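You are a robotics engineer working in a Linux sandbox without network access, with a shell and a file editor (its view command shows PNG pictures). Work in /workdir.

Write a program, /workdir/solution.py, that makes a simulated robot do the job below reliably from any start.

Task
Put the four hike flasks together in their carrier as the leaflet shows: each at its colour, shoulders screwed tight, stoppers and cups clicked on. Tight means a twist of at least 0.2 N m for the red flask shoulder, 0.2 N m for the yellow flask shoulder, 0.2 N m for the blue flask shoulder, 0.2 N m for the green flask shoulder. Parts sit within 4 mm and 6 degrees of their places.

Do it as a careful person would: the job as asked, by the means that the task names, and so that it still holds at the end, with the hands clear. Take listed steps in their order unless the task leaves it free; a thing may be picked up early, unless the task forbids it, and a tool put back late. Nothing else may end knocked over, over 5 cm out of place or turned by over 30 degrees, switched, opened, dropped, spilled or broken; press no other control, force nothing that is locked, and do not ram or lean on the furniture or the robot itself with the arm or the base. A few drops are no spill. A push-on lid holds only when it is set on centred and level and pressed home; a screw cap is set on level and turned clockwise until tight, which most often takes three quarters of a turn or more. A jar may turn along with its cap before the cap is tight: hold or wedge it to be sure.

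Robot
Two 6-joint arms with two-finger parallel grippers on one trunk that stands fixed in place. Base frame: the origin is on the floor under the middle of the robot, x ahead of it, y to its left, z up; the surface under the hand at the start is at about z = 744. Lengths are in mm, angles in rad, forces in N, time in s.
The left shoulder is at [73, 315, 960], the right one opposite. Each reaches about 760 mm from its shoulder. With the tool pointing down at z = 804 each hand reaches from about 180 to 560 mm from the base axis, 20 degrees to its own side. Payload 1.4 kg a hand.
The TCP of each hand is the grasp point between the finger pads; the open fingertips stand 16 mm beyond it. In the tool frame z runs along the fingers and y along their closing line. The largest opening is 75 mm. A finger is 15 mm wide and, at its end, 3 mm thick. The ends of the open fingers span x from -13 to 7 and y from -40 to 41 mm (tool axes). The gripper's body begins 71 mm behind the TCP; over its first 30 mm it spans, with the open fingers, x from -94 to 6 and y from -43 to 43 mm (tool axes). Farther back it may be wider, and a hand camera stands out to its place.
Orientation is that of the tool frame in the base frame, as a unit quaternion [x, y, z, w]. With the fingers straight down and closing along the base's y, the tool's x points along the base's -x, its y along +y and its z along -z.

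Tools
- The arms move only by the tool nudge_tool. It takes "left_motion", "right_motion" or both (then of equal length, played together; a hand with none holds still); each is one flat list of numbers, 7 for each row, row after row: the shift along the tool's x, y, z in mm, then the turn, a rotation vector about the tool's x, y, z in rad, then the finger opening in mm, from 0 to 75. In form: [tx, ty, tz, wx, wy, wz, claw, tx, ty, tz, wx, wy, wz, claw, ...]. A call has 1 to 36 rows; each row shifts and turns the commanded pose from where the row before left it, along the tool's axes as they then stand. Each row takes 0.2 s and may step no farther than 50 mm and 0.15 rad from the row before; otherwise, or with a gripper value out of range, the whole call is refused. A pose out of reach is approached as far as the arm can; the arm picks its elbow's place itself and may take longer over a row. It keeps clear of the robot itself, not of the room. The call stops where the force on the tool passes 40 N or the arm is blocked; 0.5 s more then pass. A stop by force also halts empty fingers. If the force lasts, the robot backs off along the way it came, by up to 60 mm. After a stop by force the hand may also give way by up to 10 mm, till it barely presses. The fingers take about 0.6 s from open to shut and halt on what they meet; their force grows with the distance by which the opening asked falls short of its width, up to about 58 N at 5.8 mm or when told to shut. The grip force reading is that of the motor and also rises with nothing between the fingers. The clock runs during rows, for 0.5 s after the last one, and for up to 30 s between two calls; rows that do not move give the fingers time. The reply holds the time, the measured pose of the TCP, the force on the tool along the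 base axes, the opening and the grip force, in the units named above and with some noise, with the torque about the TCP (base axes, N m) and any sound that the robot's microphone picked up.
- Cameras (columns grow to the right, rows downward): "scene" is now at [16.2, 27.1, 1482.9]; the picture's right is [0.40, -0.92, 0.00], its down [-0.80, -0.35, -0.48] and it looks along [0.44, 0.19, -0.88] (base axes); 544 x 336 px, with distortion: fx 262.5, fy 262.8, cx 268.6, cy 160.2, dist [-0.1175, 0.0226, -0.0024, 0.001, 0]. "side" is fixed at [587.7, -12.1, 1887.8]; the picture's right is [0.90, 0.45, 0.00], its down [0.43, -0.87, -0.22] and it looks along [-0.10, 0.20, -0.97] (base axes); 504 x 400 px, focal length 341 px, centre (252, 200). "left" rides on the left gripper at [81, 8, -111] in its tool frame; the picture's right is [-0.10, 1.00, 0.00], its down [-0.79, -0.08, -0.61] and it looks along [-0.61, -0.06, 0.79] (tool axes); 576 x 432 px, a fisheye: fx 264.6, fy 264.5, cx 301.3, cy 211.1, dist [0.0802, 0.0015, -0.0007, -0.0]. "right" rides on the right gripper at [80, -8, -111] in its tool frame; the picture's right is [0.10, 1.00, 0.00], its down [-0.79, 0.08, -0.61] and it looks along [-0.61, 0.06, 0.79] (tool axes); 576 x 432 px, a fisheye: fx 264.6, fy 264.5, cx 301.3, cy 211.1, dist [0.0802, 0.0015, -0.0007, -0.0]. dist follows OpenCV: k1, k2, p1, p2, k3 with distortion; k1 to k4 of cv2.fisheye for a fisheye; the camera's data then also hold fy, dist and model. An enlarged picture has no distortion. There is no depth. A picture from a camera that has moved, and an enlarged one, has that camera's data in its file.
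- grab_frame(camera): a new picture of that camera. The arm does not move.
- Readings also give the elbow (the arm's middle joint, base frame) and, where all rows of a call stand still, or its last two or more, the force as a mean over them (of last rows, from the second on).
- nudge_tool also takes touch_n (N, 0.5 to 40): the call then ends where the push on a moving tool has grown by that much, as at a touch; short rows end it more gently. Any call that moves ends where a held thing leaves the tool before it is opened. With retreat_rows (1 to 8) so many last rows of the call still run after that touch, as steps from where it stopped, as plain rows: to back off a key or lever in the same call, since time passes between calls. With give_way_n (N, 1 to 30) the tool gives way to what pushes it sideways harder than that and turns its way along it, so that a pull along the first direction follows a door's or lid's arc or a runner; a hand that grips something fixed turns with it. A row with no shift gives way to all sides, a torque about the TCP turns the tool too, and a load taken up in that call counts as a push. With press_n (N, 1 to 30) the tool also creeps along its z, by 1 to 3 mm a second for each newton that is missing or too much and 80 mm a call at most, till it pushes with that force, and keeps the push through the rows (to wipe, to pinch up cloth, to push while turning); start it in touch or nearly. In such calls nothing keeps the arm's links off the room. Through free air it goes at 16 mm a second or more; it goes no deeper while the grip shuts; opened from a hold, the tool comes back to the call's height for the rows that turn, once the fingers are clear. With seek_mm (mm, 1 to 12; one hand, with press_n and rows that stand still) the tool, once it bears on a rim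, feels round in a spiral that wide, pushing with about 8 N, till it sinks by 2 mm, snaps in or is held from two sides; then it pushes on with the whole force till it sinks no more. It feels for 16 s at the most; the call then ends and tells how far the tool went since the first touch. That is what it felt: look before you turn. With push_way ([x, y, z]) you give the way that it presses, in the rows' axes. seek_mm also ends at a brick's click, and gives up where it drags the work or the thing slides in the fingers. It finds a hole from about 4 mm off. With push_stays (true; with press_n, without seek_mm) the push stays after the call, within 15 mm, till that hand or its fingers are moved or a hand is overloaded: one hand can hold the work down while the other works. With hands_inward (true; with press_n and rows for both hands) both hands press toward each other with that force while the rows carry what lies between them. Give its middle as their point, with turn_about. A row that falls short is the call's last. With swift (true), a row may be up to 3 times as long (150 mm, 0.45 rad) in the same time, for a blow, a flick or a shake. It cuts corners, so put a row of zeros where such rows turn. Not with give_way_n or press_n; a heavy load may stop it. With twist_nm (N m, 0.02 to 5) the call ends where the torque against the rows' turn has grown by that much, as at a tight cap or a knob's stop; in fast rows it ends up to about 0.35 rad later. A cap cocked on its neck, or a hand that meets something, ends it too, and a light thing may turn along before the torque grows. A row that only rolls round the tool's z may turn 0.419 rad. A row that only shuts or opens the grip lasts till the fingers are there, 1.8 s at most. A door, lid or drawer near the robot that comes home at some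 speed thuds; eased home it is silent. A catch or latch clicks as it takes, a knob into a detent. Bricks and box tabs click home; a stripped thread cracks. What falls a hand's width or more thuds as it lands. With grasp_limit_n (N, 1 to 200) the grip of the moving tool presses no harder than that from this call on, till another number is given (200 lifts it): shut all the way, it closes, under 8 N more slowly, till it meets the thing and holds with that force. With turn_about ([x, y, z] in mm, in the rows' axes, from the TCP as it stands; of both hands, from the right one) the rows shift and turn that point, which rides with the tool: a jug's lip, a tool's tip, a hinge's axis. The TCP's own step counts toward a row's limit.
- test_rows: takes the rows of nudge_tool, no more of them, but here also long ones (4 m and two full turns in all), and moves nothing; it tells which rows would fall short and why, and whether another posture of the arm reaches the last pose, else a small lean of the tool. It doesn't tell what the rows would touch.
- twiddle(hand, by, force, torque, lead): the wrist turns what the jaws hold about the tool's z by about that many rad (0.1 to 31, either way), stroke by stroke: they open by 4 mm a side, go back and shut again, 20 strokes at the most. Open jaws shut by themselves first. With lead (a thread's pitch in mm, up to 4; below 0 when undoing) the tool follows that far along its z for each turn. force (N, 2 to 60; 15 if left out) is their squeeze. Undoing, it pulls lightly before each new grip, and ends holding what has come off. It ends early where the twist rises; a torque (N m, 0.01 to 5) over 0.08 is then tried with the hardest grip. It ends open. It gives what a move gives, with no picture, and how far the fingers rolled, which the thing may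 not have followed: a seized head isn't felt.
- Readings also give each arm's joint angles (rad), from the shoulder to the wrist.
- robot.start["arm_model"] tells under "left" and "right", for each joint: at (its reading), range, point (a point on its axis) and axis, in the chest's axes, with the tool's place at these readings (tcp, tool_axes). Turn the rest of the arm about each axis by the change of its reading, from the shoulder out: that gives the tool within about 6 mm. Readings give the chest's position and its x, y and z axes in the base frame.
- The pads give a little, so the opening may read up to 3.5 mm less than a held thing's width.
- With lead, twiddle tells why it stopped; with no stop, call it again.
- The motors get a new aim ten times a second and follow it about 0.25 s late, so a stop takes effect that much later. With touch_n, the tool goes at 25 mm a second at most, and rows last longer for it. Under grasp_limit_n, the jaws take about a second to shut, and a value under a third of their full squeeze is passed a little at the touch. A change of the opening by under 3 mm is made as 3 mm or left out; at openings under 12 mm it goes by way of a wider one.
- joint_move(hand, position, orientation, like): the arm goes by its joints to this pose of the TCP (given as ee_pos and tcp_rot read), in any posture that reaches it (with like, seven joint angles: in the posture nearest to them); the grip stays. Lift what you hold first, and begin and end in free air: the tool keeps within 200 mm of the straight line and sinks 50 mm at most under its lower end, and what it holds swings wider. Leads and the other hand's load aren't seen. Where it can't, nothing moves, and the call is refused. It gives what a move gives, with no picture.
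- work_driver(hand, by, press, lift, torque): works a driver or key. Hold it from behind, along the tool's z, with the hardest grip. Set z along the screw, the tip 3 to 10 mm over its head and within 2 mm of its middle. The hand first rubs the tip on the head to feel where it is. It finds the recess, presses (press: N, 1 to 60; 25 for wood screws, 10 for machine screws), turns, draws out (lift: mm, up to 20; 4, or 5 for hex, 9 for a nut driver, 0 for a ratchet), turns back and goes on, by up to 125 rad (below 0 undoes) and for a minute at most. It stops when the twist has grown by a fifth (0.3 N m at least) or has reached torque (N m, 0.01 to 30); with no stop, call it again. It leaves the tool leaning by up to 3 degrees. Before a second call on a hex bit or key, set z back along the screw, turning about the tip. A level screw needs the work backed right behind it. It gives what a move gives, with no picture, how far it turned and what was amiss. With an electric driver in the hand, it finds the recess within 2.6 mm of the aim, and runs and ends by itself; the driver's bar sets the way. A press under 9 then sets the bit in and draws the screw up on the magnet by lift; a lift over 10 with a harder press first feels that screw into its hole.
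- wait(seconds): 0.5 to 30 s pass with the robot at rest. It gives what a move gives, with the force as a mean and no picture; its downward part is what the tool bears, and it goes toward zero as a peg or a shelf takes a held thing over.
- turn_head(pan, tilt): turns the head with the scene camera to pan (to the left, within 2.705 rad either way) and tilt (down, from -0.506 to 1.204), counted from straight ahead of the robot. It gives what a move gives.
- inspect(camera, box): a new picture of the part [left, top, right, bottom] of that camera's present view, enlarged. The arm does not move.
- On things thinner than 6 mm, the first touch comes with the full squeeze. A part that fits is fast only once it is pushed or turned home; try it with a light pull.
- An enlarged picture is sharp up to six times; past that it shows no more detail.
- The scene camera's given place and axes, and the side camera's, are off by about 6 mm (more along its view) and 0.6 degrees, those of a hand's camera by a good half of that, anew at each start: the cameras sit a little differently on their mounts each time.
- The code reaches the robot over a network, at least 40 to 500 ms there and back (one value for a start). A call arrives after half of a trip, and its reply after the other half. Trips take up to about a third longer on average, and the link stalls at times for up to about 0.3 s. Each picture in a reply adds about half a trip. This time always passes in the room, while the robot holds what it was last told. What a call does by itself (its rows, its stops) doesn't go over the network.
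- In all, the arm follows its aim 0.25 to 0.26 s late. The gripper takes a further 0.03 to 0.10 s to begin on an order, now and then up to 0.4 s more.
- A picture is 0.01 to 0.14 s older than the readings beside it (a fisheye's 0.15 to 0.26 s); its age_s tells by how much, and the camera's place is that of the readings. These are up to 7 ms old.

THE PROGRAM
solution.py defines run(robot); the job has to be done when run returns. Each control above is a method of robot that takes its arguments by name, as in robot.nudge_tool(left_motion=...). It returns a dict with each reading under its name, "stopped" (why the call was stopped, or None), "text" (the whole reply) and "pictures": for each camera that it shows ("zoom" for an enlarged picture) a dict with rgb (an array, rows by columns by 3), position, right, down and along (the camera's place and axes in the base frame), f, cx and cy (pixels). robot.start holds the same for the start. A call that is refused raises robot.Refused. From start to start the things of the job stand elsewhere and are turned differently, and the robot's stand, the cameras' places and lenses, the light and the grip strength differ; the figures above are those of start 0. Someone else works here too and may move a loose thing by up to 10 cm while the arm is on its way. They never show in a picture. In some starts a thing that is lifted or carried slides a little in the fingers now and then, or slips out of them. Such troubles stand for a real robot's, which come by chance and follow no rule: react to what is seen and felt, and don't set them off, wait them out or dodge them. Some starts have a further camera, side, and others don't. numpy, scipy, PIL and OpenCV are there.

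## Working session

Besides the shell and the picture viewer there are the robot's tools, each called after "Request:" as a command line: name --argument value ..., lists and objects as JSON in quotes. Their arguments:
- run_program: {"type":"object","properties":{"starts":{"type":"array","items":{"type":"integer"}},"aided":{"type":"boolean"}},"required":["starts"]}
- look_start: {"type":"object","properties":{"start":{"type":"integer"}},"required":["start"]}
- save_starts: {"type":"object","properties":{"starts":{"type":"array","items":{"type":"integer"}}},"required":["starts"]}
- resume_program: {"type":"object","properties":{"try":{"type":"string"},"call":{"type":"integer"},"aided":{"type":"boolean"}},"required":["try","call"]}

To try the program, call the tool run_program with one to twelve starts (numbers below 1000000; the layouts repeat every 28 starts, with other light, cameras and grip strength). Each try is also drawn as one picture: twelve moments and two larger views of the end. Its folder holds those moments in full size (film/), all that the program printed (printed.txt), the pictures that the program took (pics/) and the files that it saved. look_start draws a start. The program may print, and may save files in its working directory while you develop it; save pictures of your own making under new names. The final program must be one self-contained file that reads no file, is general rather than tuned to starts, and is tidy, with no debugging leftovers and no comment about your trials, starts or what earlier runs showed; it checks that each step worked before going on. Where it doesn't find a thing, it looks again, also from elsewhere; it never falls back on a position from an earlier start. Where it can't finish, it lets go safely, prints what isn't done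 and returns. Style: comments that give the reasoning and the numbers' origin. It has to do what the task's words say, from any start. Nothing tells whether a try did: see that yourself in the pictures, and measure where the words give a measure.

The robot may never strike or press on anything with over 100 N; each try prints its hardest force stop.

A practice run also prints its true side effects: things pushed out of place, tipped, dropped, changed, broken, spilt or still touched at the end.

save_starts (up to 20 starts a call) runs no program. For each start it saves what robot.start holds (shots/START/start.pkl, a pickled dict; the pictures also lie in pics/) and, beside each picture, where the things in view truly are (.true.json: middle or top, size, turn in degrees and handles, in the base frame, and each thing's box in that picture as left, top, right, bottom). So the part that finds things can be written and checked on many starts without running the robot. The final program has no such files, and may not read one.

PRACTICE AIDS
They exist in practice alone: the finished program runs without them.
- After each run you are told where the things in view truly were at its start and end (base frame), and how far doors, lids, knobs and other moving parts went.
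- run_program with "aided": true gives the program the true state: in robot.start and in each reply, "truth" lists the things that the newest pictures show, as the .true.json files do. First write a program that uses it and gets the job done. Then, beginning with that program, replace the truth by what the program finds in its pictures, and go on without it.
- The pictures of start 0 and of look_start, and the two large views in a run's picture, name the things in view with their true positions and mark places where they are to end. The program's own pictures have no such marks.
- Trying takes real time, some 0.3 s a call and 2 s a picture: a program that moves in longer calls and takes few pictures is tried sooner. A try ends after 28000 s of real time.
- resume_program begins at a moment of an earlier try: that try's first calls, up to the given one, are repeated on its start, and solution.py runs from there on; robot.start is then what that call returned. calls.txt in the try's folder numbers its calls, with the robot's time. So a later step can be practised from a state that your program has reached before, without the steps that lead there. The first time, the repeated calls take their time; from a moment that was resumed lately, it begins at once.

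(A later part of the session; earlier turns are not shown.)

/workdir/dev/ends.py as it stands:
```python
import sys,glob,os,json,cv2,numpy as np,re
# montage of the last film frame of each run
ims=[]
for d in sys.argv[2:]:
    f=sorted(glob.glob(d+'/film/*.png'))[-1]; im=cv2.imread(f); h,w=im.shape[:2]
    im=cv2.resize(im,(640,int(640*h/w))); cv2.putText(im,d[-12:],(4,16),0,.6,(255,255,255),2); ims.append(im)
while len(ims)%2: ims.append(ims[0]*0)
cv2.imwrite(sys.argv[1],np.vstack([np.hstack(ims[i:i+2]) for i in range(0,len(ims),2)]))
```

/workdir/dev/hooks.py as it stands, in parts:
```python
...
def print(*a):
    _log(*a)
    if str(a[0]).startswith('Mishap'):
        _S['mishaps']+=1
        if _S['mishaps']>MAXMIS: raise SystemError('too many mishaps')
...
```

Request:
resume_program --try "061_start229" --call 131 --aided true

```text
start 229: the program ran to its end; ended at 324 s after 2 calls; force stops 0; side effects: none; picture: runs/063_start229/film.png
truly, at the start (base frame, mm): flask carrier middle [587.0, 303.0, 751.0], turned 72.0 degrees; red flask case middle [470.0, 572.0, 793.0], turned -8.0 degrees; flask liner middle [516.0, -152.0, 804.0], turned 174.0 degrees; yellow flask case middle [614.0, 540.0, 793.0], turned -147.0 degrees; flask liner middle [477.0, 7.0, 804.0], turned -3.0 degrees; blue flask case middle [568.0, 652.0, 793.0], turned 88.0 degrees; flask liner middle [444.0, -76.0, 804.0], turned -176.0 degrees; green flask case middle [527.0, 790.0, 793.0], turned -39.0 degrees; flask liner middle [697.0, -3.0, 804.0], turned 15.0 degrees; red flask shoulder middle [356.0, 546.0, 751.0], turned -27.0 degrees; flask stopper middle [437.0, 368.0, 746.0], turned -90.0 degrees; red flask cup middle [388.0, -162.0,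 754.0], turned -114.0 degrees; yellow flask shoulder middle [366.0, 314.0, 751.0], turned 102.0 degrees; flask stopper middle [434.0, 312.0, 746.0], turned -81.0 degrees; yellow flask cup middle [358.0, -4.0, 754.0], turned -57.0 degrees; blue flask shoulder middle [373.0, 679.0, 751.0], turned -126.0 degrees
truly, at the end (base frame, mm): flask carrier middle [587.0, 303.0, 751.0], turned 72.0 degrees; red flask case middle [540.0, 192.0, 800.0], turned -55.0 degrees; flask liner middle [516.0, -152.0, 804.0], turned 174.0 degrees; yellow flask case middle [564.0, 267.0, 800.0], turned -135.0 degrees; flask liner middle [477.0, 7.0, 804.0], turned -3.0 degrees; blue flask case middle [589.0, 344.0, 800.0], turned 69.0 degrees; flask liner middle [444.0, -76.0, 804.0], turned -176.0 degrees; green flask case middle [527.0, 790.0, 793.0], turned -39.0 degrees; flask liner middle [697.0, -3.0, 804.0], turned 15.0 degrees; red flask shoulder middle [356.0, 546.0, 751.0], turned -27.0 degrees; flask stopper middle [437.0, 368.0, 746.0], turned -90.0 degrees; red flask cup middle [388.0, -162.0, 754.0], turned -114.0 degrees; yellow flask shoulder middle [366.0, 314.0, 751.0], turned 102.0 degrees; flask stopper middle [434.0, 312.0, 746.0], turned -81.0 degrees; yellow flask cup middle [358.0, -4.0, 754.0], turned -57.0 degrees; blue flask shoulder middle [373.0, 679.0, 751.0], turned -126.0 degrees
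t: 323.7
left_ee_pos: [516.0, 768.5, 918.8]
left_tcp_rot: [-0.379, 0.813, 0.185, 0.402]
left_wrist_force: [4.0, 3.5, 2.9]
left_mean force: [2.61, 2.51, 2.82]
left_torque: [-0.08, 0.08, 0.07]
left_width: 74.8
left_grip_force: 0.0
left_joint angles: [-0.785, 0.976, 0.0, 0.867, 0.386, 1.639, 0.056]
left_elbow: [229.0, 469.1, 1107.9]
right_ee_pos: [312.4, -472.7, 1034.2]
right_tcp_rot: [0.29, 0.943, -0.052, 0.156]
right_wrist_force: [-3.4, 3.3, -4.8]
right_mean force: [-3.35, 4.0, -4.99]
right_torque: [0.01, -0.09, -0.08]
right_width: 75.0
right_grip_force: 0.0
right_joint angles: [-0.595, 0.009, 0.0, 1.593, 1.206, 1.58, 0.0]
right_elbow: [78.9, -313.1, 1224.1]
left joints allow a turn about the tool's z of: [2.094, -1.92]
chest position: [-0.1, 0.0, 960.1]
chest axes: [[1.0, 0.0, 0.0], [0.0, 1.0, 0.0], [0.0, 0.0, 1.0]]
head pan, tilt: [0.351, 1.0]
[-2.58 -1.53  0.04 -1.53 -1.53 -2.06] [2.58 2.06 3.05 1.53 1.53 2.06]
```

View /workdir/runs/063_start229/z.png

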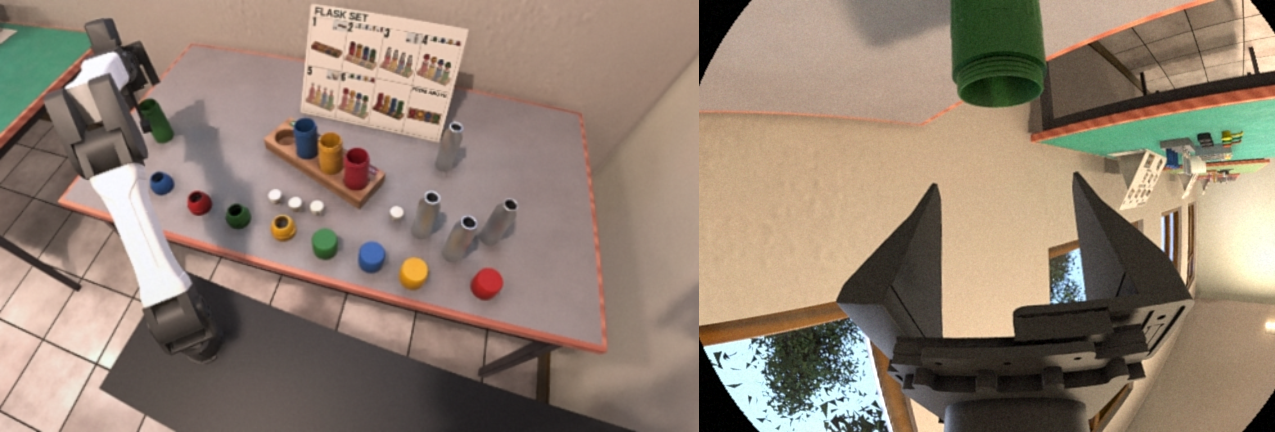

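```bash
cd /workdir; cp /tmp/final_v4.py solution.py; sed -n 146,175p runs/061_start229/calls.txt | awk '{printf "%s:%.1f%s ", $1,$2-t,substr($4,1,1); t=$2}'; echo; ls runs/061_start229/pics | grep png | sort -n | sed -n 40,70p | tr '\n' ' '; cat src/a_geometry.py
```

```text
146:339.2i 147:2.9j 148:6.3n 149:0.2g 150:3.8n 151:2.8n 152:3.5n 153:0.1g 154:2.2n 155:2.1n 156:1.0j 157:4.1n 158:0.2g 159:0.6g 160:2.2n 161:3.5n 162:3.5n 163:3.5n 164:0.2g 165:6.0n 166:4.2n 167:5.1n 168:3.9n 169:1.6n 170:1.7n 171:2.9n 172:0.2g 173:3.3j 174:5.1n 175:0.2g 
141_left.png 142_left.png 148_left.png 158_left.png 168_zoom.png 169_zoom.png 170_zoom.png 171_zoom.png 172_zoom.png 173_zoom.png 174_zoom.png 175_zoom.png 176_zoom.png 179_left.png 184_left.png 189_left.png 190_left.png 196_left.png 205_left.png 208_left.png 215_left.png 221_left.png 224_left.png 227_left.png 234_left.png 236_left.png 245_left.png 248_left.png 253_left.png 259_left.png 260_left.png """Put four flasks together in their carrier: cases, liners, shoulders, stoppers, cups.

The head camera finds all parts by their outlines. The hand cameras then measure each part
and its seat from close by; one Kalman filter joins all these pictures and so also learns
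how far the arms truly are from their readings. Lengths are in mm, angles in rad.
"""
import functools
import itertools
from collections import Counter, namedtuple

import cv2
import numpy as np
from scipy.spatial import ConvexHull
from scipy.spatial.transform import Rotation

# ---------------------------------------------------------------------------- geometry

UP = np.array([0.0, 0.0, 1.0])


def unit(v):
    v = np.asarray(v, float)
    return v / (np.linalg.norm(v, axis=-1, keepdims=True) + 1e-12)


def rotation(vector):
    return Rotation.from_rotvec(vector).as_matrix()


def rotation_vector(matrix):
    return Rotation.from_matrix(matrix).as_rotvec()


def about(axis, angle):
    """Rotation about the x (0), y (1) or z (2) axis."""
    i, j = (axis + 1) % 3, (axis + 2) % 3
    matrix = np.eye(3)
    matrix[i, i] = matrix[j, j] = np.cos(angle)
    matrix[j, i] = np.sin(angle)
    matrix[i, j] = -matrix[j, i]
    return matrix


def frame(turn=np.eye(3), place=(0, 0, 0)):
    pose = np.eye(4)
    pose[:3, :3], pose[:3, 3] = turn, place
    return pose


def inverse(pose):
    return frame(pose[:3, :3].T, -pose[:3, :3].T @ pose[:3, 3])


def carry(pose, points):
    return np.asarray(points) @ pose[:3, :3].T + pose[:3, 3]


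def shifted(pose, by):
    return frame(pose[:3, :3], pose[:3, 3] + by)


def twist(motion, pivot):
    """The transform that turns by motion[3:] about the pivot and shifts by motion[:3]."""
    turn = rotation(motion[3:])
    return frame(turn, pivot + motion[:3] - turn @ pivot)


def twist_columns(axes, origins, pivot):
    """How turns about these axes shift and turn a body, taken at the pivot: 6 x n."""
    return np.vstack([np.cross(axes, pivot - origins).T, axes.T])


def bearing(vector):
    return np.arctan2(vector[1], vector[0])


# ---------------------------------------------------------------------------- kinematics

# Link lengths and joint ranges, from the robot's arm model. Joint 1 turns the arm's plane,
# joints 2 to 4 bend in that plane, and joints 5 and 6 cross at the wrist.
ARM_BASE = {"left": np.array([60.0, 300.0, 960.0]), "right": np.array([60.0, -300.0, 960.0])}
SHOULDER_OUT, UPPER_ARM, WRIST_LINK = 20.0, 264.0, 74.0
FOREARM = np.array([-60.0, 0.0, 245.0])
WRIST_TO_TCP = np.array([44.0, 0.0, 166.3])
JOINT_MIN = np.array([-2.58, -1.535, 0.035, -1.535, -1.535, -2.059])
JOINT_MAX = np.array([2.58, 2.059, 3.054, 1.535, 1.535, 2.059])
STRAIGHT_ELBOW = np.arctan2(-FOREARM[0], FOREARM[2])


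def tool_pose(place, heading, tilt):
    """Fingers closing level, and pointing down but for a tilt out toward the heading."""
    return frame(about(2, heading) @ about(1, np.pi - tilt), place)


def forward(side, q):
    """The tool's pose, and each joint's axis with a point on it."""
    plane = about(2, q[0])
    upper = plane @ about(1, q[1])
    fore = upper @ about(1, q[2])
    link = fore @ about(1, q[3])
    tool = link @ about(0, q[4]) @ about(2, q[5])
    shoulder = ARM_BASE[side] + SHOULDER_OUT * plane[:, 0]
    elbow = shoulder + UPPER_ARM * upper[:, 2]
    fourth = elbow + fore @ FOREARM
    wrist = fourth + WRIST_LINK * link[:, 2]
    axes = np.array([UP, plane[:, 1], plane[:, 1], plane[:, 1], link[:, 0], tool[:, 2]])
    origins = np.array([ARM_BASE[side], shoulder, elbow, fourth, wrist, wrist])
    return frame(tool, wrist + tool @ WRIST_TO_TCP), axes, origins


def jacobian(side, q, pivot):
    _, axes, origins = forward(side, q)
    return twist_columns(axes, origins, pivot)


def backward(side, pose):
    """The joint angles for a tool pose, and the room that the elbow has left: below zero when
    it is nearly straight, as the tool can hardly be steered along the arm there."""
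    wrist = carry(pose, -WRIST_TO_TCP) - ARM_BASE[side]
    first = bearing(wrist)
    m = about(2, -first) @ pose[:3, :3]
    pitch = (np.arctan2(m[0, 2], m[2, 2]) + np.pi / 2) % (2 * np.pi) - np.pi / 2
    out = np.hypot(wrist[0], wrist[1]) - SHOULDER_OUT - WRIST_LINK * np.sin(pitch)
    high = wrist[2] - WRIST_LINK * np.cos(pitch)
    fore = np.linalg.norm(FOREARM)
    cosine = (out ** 2 + high ** 2 - UPPER_ARM ** 2 - fore ** 2) / (2 * UPPER_ARM * fore)
    needed = np.arccos(np.clip(cosine, -1, 1))
    bend = max(needed, 0.1)
    second = np.arctan2(out, high) - np.arctan2(fore * np.sin(bend),
                                                UPPER_ARM + fore * np.cos(bend))
    third = bend + STRAIGHT_ELBOW
    q = np.array([first, second, third, pitch - second - third,
                  -np.arcsin(np.clip(m[1, 2], -1, 1)), np.arctan2(m[1, 0], m[1, 1])])
    return q, (needed - 0.15) / 3
```

```bash
cd /workdir; cmp solution.py /tmp/final_v4.py
```

```text
(no output)
```

Request:
run_program --starts '[309,338,367,396,426,455]'

```text
start 309: the program ran to its end; ended at 2663 s after 1089 calls; force stops 0; side effects: none; picture: runs/064_start309/film.png
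truly, at the start (base frame, mm): flask carrier middle [565.0, 193.0, 751.0], turned -86.0 degrees; red flask case middle [468.0, 427.0, 793.0], turned -49.0 degrees; flask liner middle [649.0, -16.0, 804.0], turned -17.0 degrees; yellow flask case middle [592.0, 478.0, 793.0], turned -169.0 degrees; flask liner middle [512.0, -311.0, 804.0], turned -67.0 degrees; blue flask case middle [442.0, 631.0, 793.0], turned 83.0 degrees; flask liner middle [679.0, -132.0, 804.0], turned -70.0 degrees; green flask case middle [672.0, 293.0, 793.0], turned 161.0 degrees; flask liner middle [540.0, -53.0, 804.0], turned -32.0 degrees; red flask shoulder middle [318.0, 510.0, 751.0], turned -36.0 degrees; flask stopper middle [559.0, 399.0, 746.0], turned 124.0 degrees; red flask cup middle [552.0, -221.0, 754.0], turned -83.0 degrees; yellow flask shoulder middle [391.0, 196.0, 751.0], turned 16.0 degrees; flask stopper middle [468.0, 248.0, 746.0], turned -86.0 degrees; yellow flask cup middle [433.0, -103.0, 754.0], turned 42.0 degrees; blue flask shoulder middle [426.0, 518.0, 751.0], turned -166.0 degrees
truly, at the end (base frame, mm): flask carrier middle [565.0, 193.0, 751.0], turned -87.0 degrees; red flask case middle [567.0, 314.0, 800.0], turned 99.0 degrees; flask liner middle [575.0, 154.0, 816.0], turned 170.0 degrees; yellow flask case middle [572.0, 234.0, 800.0], turned -90.0 degrees; flask liner middle [572.0, 233.0, 816.0], turned 132.0 degrees; blue flask case middle [576.0, 153.0, 800.0], turned -149.0 degrees; flask liner middle [566.0, 313.0, 816.0], turned 140.0 degrees; green flask case middle [582.0, 74.0, 800.0], turned -12.0 degrees; flask liner middle [582.0, 75.0, 816.0], turned -136.0 degrees; red flask shoulder middle [567.0, 314.0, 871.0], turned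 83.0 degrees; flask stopper middle [566.0, 314.0, 890.0], turned -155.0 degrees; red flask cup middle [567.0, 314.0, 892.0], turned -59.0 degrees; yellow flask shoulder middle [572.0, 234.0, 871.0], turned -167.0 degrees; flask stopper middle [582.0, 75.0, 890.0], turned -111.0 degrees; yellow flask cup middle [572.0, 234.0, 892.0], turned 52.0 degrees; blue flask shoulder middle [576.0, 153.0, 871.0], turned -32.0 degrees
The red shoulder is tightened with 0.48 N m.
The yellow shoulder is tightened with 0.48 N m.
The blue shoulder is tightened with 0.53 N m.
The green shoulder is tightened with 0.56 N m.
Mishap: the stopper did not click.
The red flask is done.
The yellow flask is done.
The blue flask is done.
The green flask is done.

start 338: the program ran to its end; ended at 2757 s after 1141 calls; force stops 0; side effects: none; picture: runs/064_start338/film.png
truly, at the start (base frame, mm): flask carrier middle [557.0, 217.0, 752.0], turned -95.0 degrees; red flask case middle [529.0, 473.0, 795.0], turned -173.0 degrees; flask liner middle [434.0, -285.0, 805.0], turned 62.0 degrees; yellow flask case middle [689.0, 380.0, 795.0], turned -173.0 degrees; flask liner middle [675.0, -194.0, 805.0], turned -131.0 degrees; blue flask case middle [722.0, 535.0, 795.0], turned -7.0 degrees; flask liner middle [678.0, -102.0, 805.0], turned -148.0 degrees; green flask case middle [509.0, 587.0, 795.0], turned -143.0 degrees; flask liner middle [680.0, 57.0, 805.0], turned -153.0 degrees; red flask shoulder middle [383.0, 551.0, 752.0], turned -107.0 degrees; flask stopper middle [462.0, 351.0, 747.0], turned -102.0 degrees; red flask cup middle [328.0, -98.0, 756.0], turned 106.0 degrees; yellow flask shoulder middle [360.0, 300.0, 752.0], turned 146.0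 degrees; flask stopper middle [448.0, 298.0, 747.0], turned -74.0 degrees; yellow flask cup middle [456.0, -39.0, 756.0], turned -129.0 degrees; blue flask shoulder middle [528.0, 726.0, 752.0], turned 138.0 degrees
truly, at the end (base frame, mm): flask carrier middle [557.0, 217.0, 752.0], turned -95.0 degrees; red flask case middle [578.0, 335.0, 802.0], turned -2.0 degrees; flask liner middle [555.0, 97.0, 817.0], turned -20.0 degrees; yellow flask case middle [570.0, 256.0, 802.0], turned -32.0 degrees; flask liner middle [562.0, 176.0, 817.0], turned 175.0 degrees; blue flask case middle [562.0, 177.0, 802.0], turned 170.0 degrees; flask liner middle [569.0, 256.0, 817.0], turned 13.0 degrees; green flask case middle [555.0, 97.0, 802.0], turned 52.0 degrees; flask liner middle [578.0, 334.0, 817.0], turned 41.0 degrees; red flask shoulder middle [578.0, 335.0, 872.0], turned 50.0 degrees; red flask cup middle [578.0, 335.0, 893.0], turned -177.0 degrees; yellow flask shoulder middle [570.0, 256.0, 872.0], turned -95.0 degrees; flask stopper middle [562.0, 176.0, 891.0], turned -136.0 degrees; yellow flask cup middle [570.0, 256.0, 893.0], turned -56.0 degrees; blue flask shoulder middle [562.0, 177.0, 872.0], turned -1.0 degrees; flask stopper middle [555.0, 97.0, 891.0], turned 11.0 degrees
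Mishap: the liner does not sit right.
The red shoulder is tightened with 0.37 N m.
The green shoulder is tightened with 0.47 N m.
The yellow shoulder is tightened with 0.57 N m.
Mishap: the yellow shoulder does not sit right.
The yellow shoulder is tightened with 0.45 N m.
The blue shoulder is tightened with 0.51 N m.
The red flask is done.
The yellow flask is done.
The blue flask is done.
The green flask is done.

start 367: the program ran to its end; ended at 2230 s after 884 calls; force stops 0; side effects: none; picture: runs/064_start367/film.png
truly, at the start (base frame, mm): flask carrier middle [477.0, 232.0, 755.0], turned -96.0 degrees; red flask case middle [462.0, 704.0, 798.0], turned -84.0 degrees; flask liner middle [596.0, 123.0, 808.0], turned -50.0 degrees; yellow flask case middle [606.0, 231.0, 798.0], turned -140.0 degrees; flask liner middle [517.0, -139.0, 808.0], turned -43.0 degrees; blue flask case middle [449.0, 574.0, 798.0], turned 100.0 degrees; flask liner middle [445.0, -41.0, 808.0], turned 139.0 degrees; green flask case middle [511.0, 452.0, 798.0], turned -122.0 degrees; flask liner middle [468.0, -243.0, 808.0], turned -54.0 degrees; red flask shoulder middle [354.0, 490.0, 755.0], turned -99.0 degrees; flask stopper middle [389.0, 333.0, 750.0], turned -89.0 degrees; red flask cup middle [295.0, -231.0, 759.0], turned 0.0 degrees; yellow flask shoulder middle [315.0, 302.0, 755.0], turned -166.0 degrees; flask stopper middle [307.0, 223.0, 750.0], turned -75.0 degrees; yellow flask cup middle [358.0, -88.0, 759.0], turned -93.0 degrees; blue flask shoulder middle [352.0, 588.0, 755.0], turned 4.0 degrees
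truly, at the end (base frame, mm): flask carrier middle [476.0, 232.0, 755.0], turned -96.0 degrees; red flask case middle [499.0, 351.0, 805.0], turned 65.0 degrees; flask liner middle [499.0, 351.0, 820.0], turned 179.0 degrees; yellow flask case middle [490.0, 272.0, 805.0], turned 89.0 degrees; flask liner middle [482.0, 192.0, 820.0], turned 151.0 degrees; blue flask case middle [482.0, 192.0, 805.0], turned -113.0 degrees; flask liner middle [473.0, 112.0, 820.0], turned -61.0 degrees; green flask case middle [473.0, 112.0, 805.0], turned -80.0 degrees; flask liner middle [490.0, 271.0, 820.0], turned 168.0 degrees; red flask shoulder middle [499.0, 351.0, 876.0], turned 13.0 degrees; flask stopper middle [482.0, 192.0, 895.0], turned -117.0 degrees; red flask cup middle [499.0, 351.0, 896.0], turned 134.0 degrees; yellow flask shoulder middle [490.0, 272.0, 876.0], turned -89.0 degrees; flask stopper middle [499.0, 351.0, 895.0], turned 14.0 degrees; yellow flask cup middle [490.0, 272.0, 896.0], turned 18.0 degrees; blue flask shoulder middle [482.0, 192.0, 876.0], turned 69.0 degrees
The red shoulder is tightened with 0.44 N m.
The green shoulder is tightened with 0.54 N m.
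The yellow shoulder is tightened with 0.53 N m.
The blue shoulder is tightened with 0.43 N m.
The red flask is done.
The yellow flask is done.
The blue flask is done.
The green flask is done.

start 396: the program ran to its end; ended at 2219 s after 887 calls; force stops 0; side effects: none; picture: runs/064_start396/film.png
truly, at the start (base frame, mm): flask carrier middle [538.0, 193.0, 754.0], turned -95.0 degrees; red flask case middle [391.0, 705.0, 796.0], turned 124.0 degrees; flask liner middle [633.0, 28.0, 807.0], turned 144.0 degrees; yellow flask case middle [656.0, 300.0, 796.0], turned 67.0 degrees; flask liner middle [493.0, -166.0, 807.0], turned 94.0 degrees; blue flask case middle [628.0, 645.0, 796.0], turned -108.0 degrees; flask liner middle [636.0, 120.0, 807.0], turned 32.0 degrees; green flask case middle [563.0, 456.0, 796.0], turned -93.0 degrees; flask liner middle [395.0, -84.0, 807.0], turned 83.0 degrees; red flask shoulder middle [365.0, 477.0, 754.0], turned -72.0 degrees; flask stopper middle [440.0, 288.0, 749.0], turned -71.0 degrees; red flask cup middle [321.0, -175.0, 757.0], turned -92.0 degrees; yellow flask shoulder middle [337.0, 241.0, 754.0], turned -77.0 degrees; flask stopper middle [449.0, 221.0, 749.0], turned 24.0 degrees; yellow flask cup middle [301.0, -82.0, 757.0], turned -65.0 degrees; blue flask shoulder middle [517.0, 599.0, 754.0], turned -112.0 degrees
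truly, at the end (base frame, mm): flask carrier middle [537.0, 193.0, 754.0], turned -95.0 degrees; red flask case middle [557.0, 311.0, 803.0], turned -134.0 degrees; flask liner middle [550.0, 231.0, 819.0], turned -82.0 degrees; yellow flask case middle [551.0, 231.0, 803.0], turned -124.0 degrees; flask liner middle [557.0, 311.0, 819.0], turned -55.0 degrees; blue flask case middle [542.0, 152.0, 803.0], turned 1.0 degrees; flask liner middle [541.0, 153.0, 819.0], turned 160.0 degrees; green flask case middle [536.0, 74.0, 803.0], turned 62.0 degrees; flask liner middle [535.0, 73.0, 819.0], turned -64.0 degrees; red flask shoulder middle [557.0, 311.0, 874.0], turned 57.0 degrees; flask stopper middle [535.0, 73.0, 893.0], turned -105.0 degrees; red flask cup middle [557.0, 311.0, 895.0], turned 12.0 degrees; yellow flask shoulder middle [551.0, 231.0, 874.0], turned 86.0 degrees; flask stopper middle [550.0, 231.0, 893.0], turned 17.0 degrees; yellow flask cup middle [551.0, 231.0, 895.0], turned -55.0 degrees; blue flask shoulder middle [542.0, 152.0, 874.0], turned -12.0 degrees
The red shoulder is tightened with 0.54 N m.
The blue shoulder is tightened with 0.47 N m.
The yellow shoulder is tightened with 0.43 N m.
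The green shoulder is tightened with 0.47 N m.
The red flask is done.
The yellow flask is done.
The blue flask is done.
The green flask is done.

start 426: the program ran to its end; ended at 2550 s after 1002 calls; force stops 0; side effects: none; picture: runs/064_start426/film.png
truly, at the start (base frame, mm): flask carrier middle [584.0, 264.0, 755.0], turned -90.0 degrees; red flask case middle [419.0, 478.0, 797.0], turned -66.0 degrees; flask liner middle [658.0, -65.0, 808.0], turned 76.0 degrees; yellow flask case middle [529.0, 529.0, 797.0], turned -1.0 degrees; flask liner middle [490.0, -57.0, 808.0], turned 123.0 degrees; blue flask case middle [652.0, 573.0, 797.0], turned 136.0 degrees; flask liner middle [584.0, -149.0, 808.0], turned -18.0 degrees; green flask case middle [417.0, 634.0, 797.0], turned 94.0 degrees; flask liner middle [432.0, -164.0, 808.0], turned 97.0 degrees; red flask shoulder middle [326.0, 528.0, 755.0], turned 18.0 degrees; flask stopper middle [475.0, 361.0, 750.0], turned -76.0 degrees; red flask cup middle [330.0, -126.0, 758.0], turned -107.0 degrees; yellow flask shoulder middle [360.0, 333.0, 755.0], turned 159.0 degrees; flask stopper middle [485.0, 286.0, 750.0], turned 10.0 degrees; yellow flask cup middle [448.0, 33.0, 758.0], turned -69.0 degrees; blue flask shoulder middle [273.0, 669.0, 755.0], turned 143.0 degrees
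truly, at the end (base frame, mm): flask carrier middle [584.0, 263.0, 755.0], turned -90.0 degrees; red flask case middle [594.0, 384.0, 804.0], turned -178.0 degrees; flask liner middle [593.0, 303.0, 820.0], turned 1.0 degrees; yellow flask case middle [593.0, 304.0, 804.0], turned -83.0 degrees; flask liner middle [594.0, 144.0, 820.0], turned 28.0 degrees; blue flask case middle [595.0, 225.0, 804.0], turned -57.0 degrees; flask liner middle [594.0, 385.0, 820.0], turned -71.0 degrees; green flask case middle [594.0, 145.0, 804.0], turned -84.0 degrees; flask liner middle [594.0, 225.0, 820.0], turned -42.0 degrees; red flask shoulder middle [594.0, 384.0, 875.0], turned -122.0 degrees; flask stopper middle [594.0, 385.0, 894.0], turned -71.0 degrees; red flask cup middle [594.0, 384.0, 896.0], turned -28.0 degrees; yellow flask shoulder middle [593.0, 304.0, 875.0], turned 37.0 degrees; flask stopper middle [593.0, 303.0, 894.0], turned 3.0 degrees; yellow flask cup middle [593.0, 304.0, 896.0], turned 8.0 degrees; blue flask shoulder middle [595.0, 225.0, 875.0], turned -98.0 degrees
The yellow shoulder is tightened with 0.42 N m.
The red shoulder is tightened with 0.50 N m.
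The blue shoulder is tightened with 0.56 N m.
The green shoulder is tightened with 0.42 N m.
The red flask is done.
The yellow flask is done.
The blue flask is done.
The green flask is done.

start 455: the program ran to its end; ended at 2497 s after 1045 calls; force stops 0; side effects: none; picture: runs/064_start455/film.png
truly, at the start (base frame, mm): flask carrier middle [493.0, 217.0, 758.0], turned -73.0 degrees; red flask case middle [485.0, 675.0, 800.0], turned -114.0 degrees; flask liner middle [521.0, -142.0, 811.0], turned -121.0 degrees; yellow flask case middle [636.0, 503.0, 800.0], turned -18.0 degrees; flask liner middle [516.0, -8.0, 811.0], turned 175.0 degrees; blue flask case middle [231.0, 630.0, 800.0], turned 52.0 degrees; flask liner middle [612.0, -124.0, 811.0], turned 137.0 degrees; green flask case middle [337.0, 476.0, 800.0], turned -37.0 degrees; flask liner middle [422.0, -253.0, 811.0], turned -71.0 degrees; red flask shoulder middle [226.0, 446.0, 758.0], turned -164.0 degrees; flask stopper middle [321.0, 270.0, 753.0], turned -93.0 degrees; red flask cup middle [425.0, -171.0, 761.0], turned 1.0 degrees; yellow flask shoulder middle [336.0, 360.0, 758.0], turned 175.0 degrees; flask stopper middle [346.0, 197.0, 753.0], turned -102.0 degrees; yellow flask cup middle [233.0, 7.0, 761.0], turned -146.0 degrees; blue flask shoulder middle [189.0, 532.0, 758.0], turned -77.0 degrees
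truly, at the end (base frame, mm): flask carrier middle [493.0, 217.0, 758.0], turned -73.0 degrees; red flask case middle [466.0, 335.0, 807.0], turned 109.0 degrees; flask liner middle [513.0, 182.0, 823.0], turned 139.0 degrees; yellow flask case middle [490.0, 259.0, 807.0], turned 75.0 degrees; flask liner middle [537.0, 107.0, 823.0], turned 86.0 degrees; blue flask case middle [513.0, 182.0, 807.0], turned -123.0 degrees; flask liner middle [466.0, 335.0, 823.0], turned 64.0 degrees; green flask case middle [537.0, 106.0, 807.0], turned 133.0 degrees; flask liner middle [490.0, 259.0, 823.0], turned 125.0 degrees; red flask shoulder middle [466.0, 335.0, 878.0], turned -150.0 degrees; flask stopper middle [490.0, 259.0, 897.0], turned -87.0 degrees; red flask cup middle [466.0, 335.0, 899.0], turned 21.0 degrees; yellow flask shoulder middle [490.0, 259.0, 878.0], turned -38.0 degrees; flask stopper middle [513.0, 182.0, 897.0], turned -101.0 degrees; yellow flask cup middle [490.0, 259.0, 899.0], turned -42.0 degrees; blue flask shoulder middle [513.0, 182.0, 878.0], turned 6.0 degrees
The yellow shoulder is tightened with 0.50 N m.
The blue shoulder is tightened with 0.49 N m.
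Mishap: the left arm does not reach [467. 332. 887.].
The red shoulder is tightened with 0.50 N m.
Mishap: the right arm would meet the robot.
Mishap: the right arm would meet the robot.
The green shoulder is tightened with 0.47 N m.
The red flask is done.
The yellow flask is done.
The blue flask is done.
The green flask is done.
```

```bash
cd /workdir; cmp solution.py /tmp/final_v4.py && echo same; python dev/ends.py /tmp/ends64.png runs/064_*; for s in 338 455; do echo $s; awk '$4=="turn_head" || $4=="wait"' runs/064_start$s/calls.txt | tr '\n' ';'; echo; ls runs/064_start$s/pics | grep 'zoom.png' | sort -n | awk 'NR%9==1' | tr '\n' ' '; echo; done
```

```text
same
338
5 13.9 s turn_head;224 531.3 s turn_head;733 1783.5 s turn_head;1132 2755.9 s turn_head;
008_zoom.png 263_zoom.png 795_zoom.png 1202_zoom.png 
455
5 14.6 s turn_head;518 1271.1 s turn_head;652 1575.0 s turn_head;675 1615.8 s turn_head;1036 2495.4 s turn_head;
008_zoom.png 574_zoom.png 712_zoom.png 735_zoom.png 1105_zoom.png 
```

View /tmp/ends64.png

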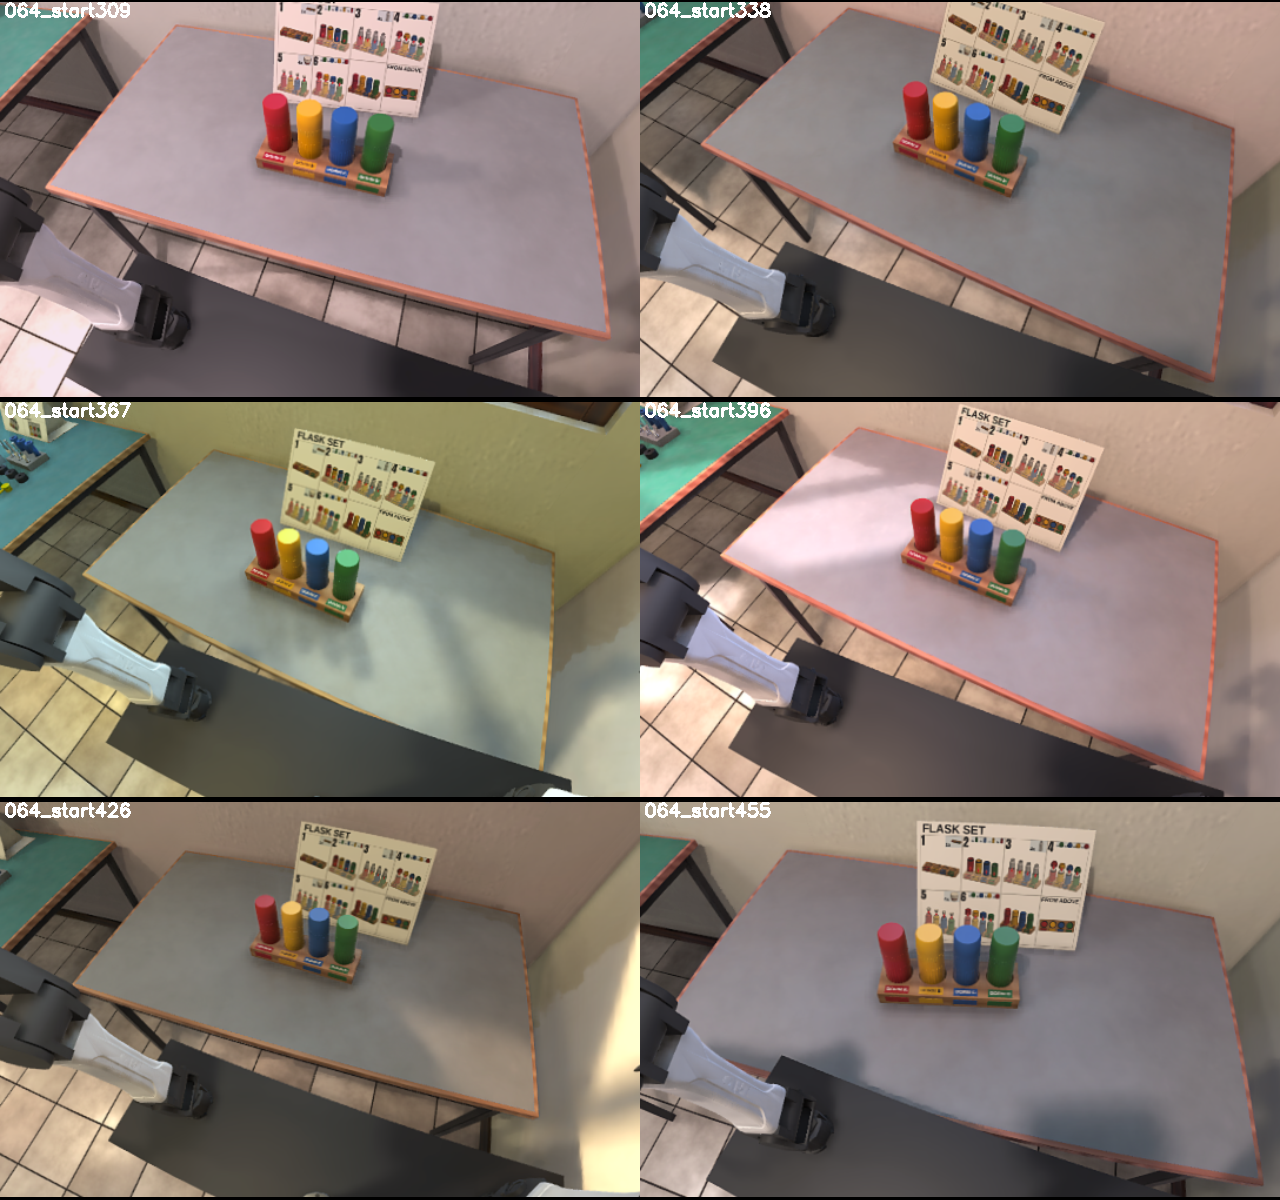

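```bash
cd /workdir; sed -n 632,715p runs/064_start455/calls.txt | awk '{printf "%s:%.1f%s ", $1,$2-t,substr($4,1,1); t=$2}'; echo; python - <<'E'
import cv2,numpy as np,glob,os
def pics(run,a,b):
    return [f for f in sorted(glob.glob('runs/%s/pics/*.png'%run),key=lambda f:int(os.path.basename(f).split('_')[0])) if a<=int(os.path.basename(f).split('_')[0])<=b and 'zoom' not in f]
F=pics('064_start455',695,775)[:10]+pics('064_start455',545,573)[-2:]+pics('064_start338',240,262)[-2:]+pics('064_start338',770,794)[-2:]
print(F)
ims=[]
for f in F:
    im=cv2.resize(cv2.imread(f),(360,270)); cv2.putText(im,f[14:17]+' '+os.path.basename(f),(4,16),0,.55,(255,255,255),2); ims.append(im)
while len(ims)%4: ims.append(0*ims[0])
cv2.imwrite('/tmp/m4.png',np.vstack([np.hstack(ims[i:i+4]) for i in range(0,len(ims),4)]))
E
```

```text
632:1520.2n 633:2.0n 634:2.8n 635:0.1g 636:5.1j 637:7.8n 638:2.8n 639:0.9j 640:7.8n 641:2.0n 642:0.1g 643:3.6n 644:2.6n 645:0.8n 646:0.8j 647:1.4n 648:2.2n 649:0.9j 650:7.8n 651:2.2n 652:1.1t 653:0.1i 654:0.1i 655:0.1i 656:0.1i 657:0.2i 658:0.1i 659:0.1i 660:0.1i 661:0.1i 662:6.5j 663:7.8n 664:2.0n 665:0.1g 666:3.7n 667:2.6n 668:0.8n 669:0.8j 670:1.3n 671:2.2n 672:0.9j 673:7.8n 674:2.2n 675:1.1t 676:0.1i 677:0.1i 678:0.2i 679:0.1i 680:0.1i 681:0.1i 682:0.1i 683:0.2i 684:0.1i 685:6.7j 686:7.8n 687:2.1n 688:0.1g 689:3.9n 690:2.3n 691:3.4n 692:0.1g 693:2.0n 694:2.0n 695:0.9j 696:6.0n 697:0.1g 698:2.2n 699:3.4n 700:0.1g 701:5.1n 702:1.3n 703:1.6n 704:2.6n 705:0.1g 706:1.6j 707:2.2n 708:0.1g 709:3.7n 710:2.7n 711:3.4n 712:3.3n 713:3.4n 714:0.1g 715:2.0n 
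['runs/064_start455/pics/701_right.png', 'runs/064_start455/pics/724_right.png', 'runs/064_start455/pics/748_left.png', 'runs/064_start455/pics/752_left.png', 'runs/064_start455/pics/757_left.png', 'runs/064_start455/pics/760_left.png', 'runs/064_start455/pics/765_left.png', 'runs/064_start455/pics/768_left.png', 'runs/064_start455/pics/774_left.png', 'runs/064_start455/pics/557_left.png', 'runs/064_start455/pics/561_left.png', 'runs/064_start338/pics/248_right.png', 'runs/064_start338/pics/257_right.png', 'runs/064_start338/pics/779_left.png', 'runs/064_start338/pics/788_left.png']
```

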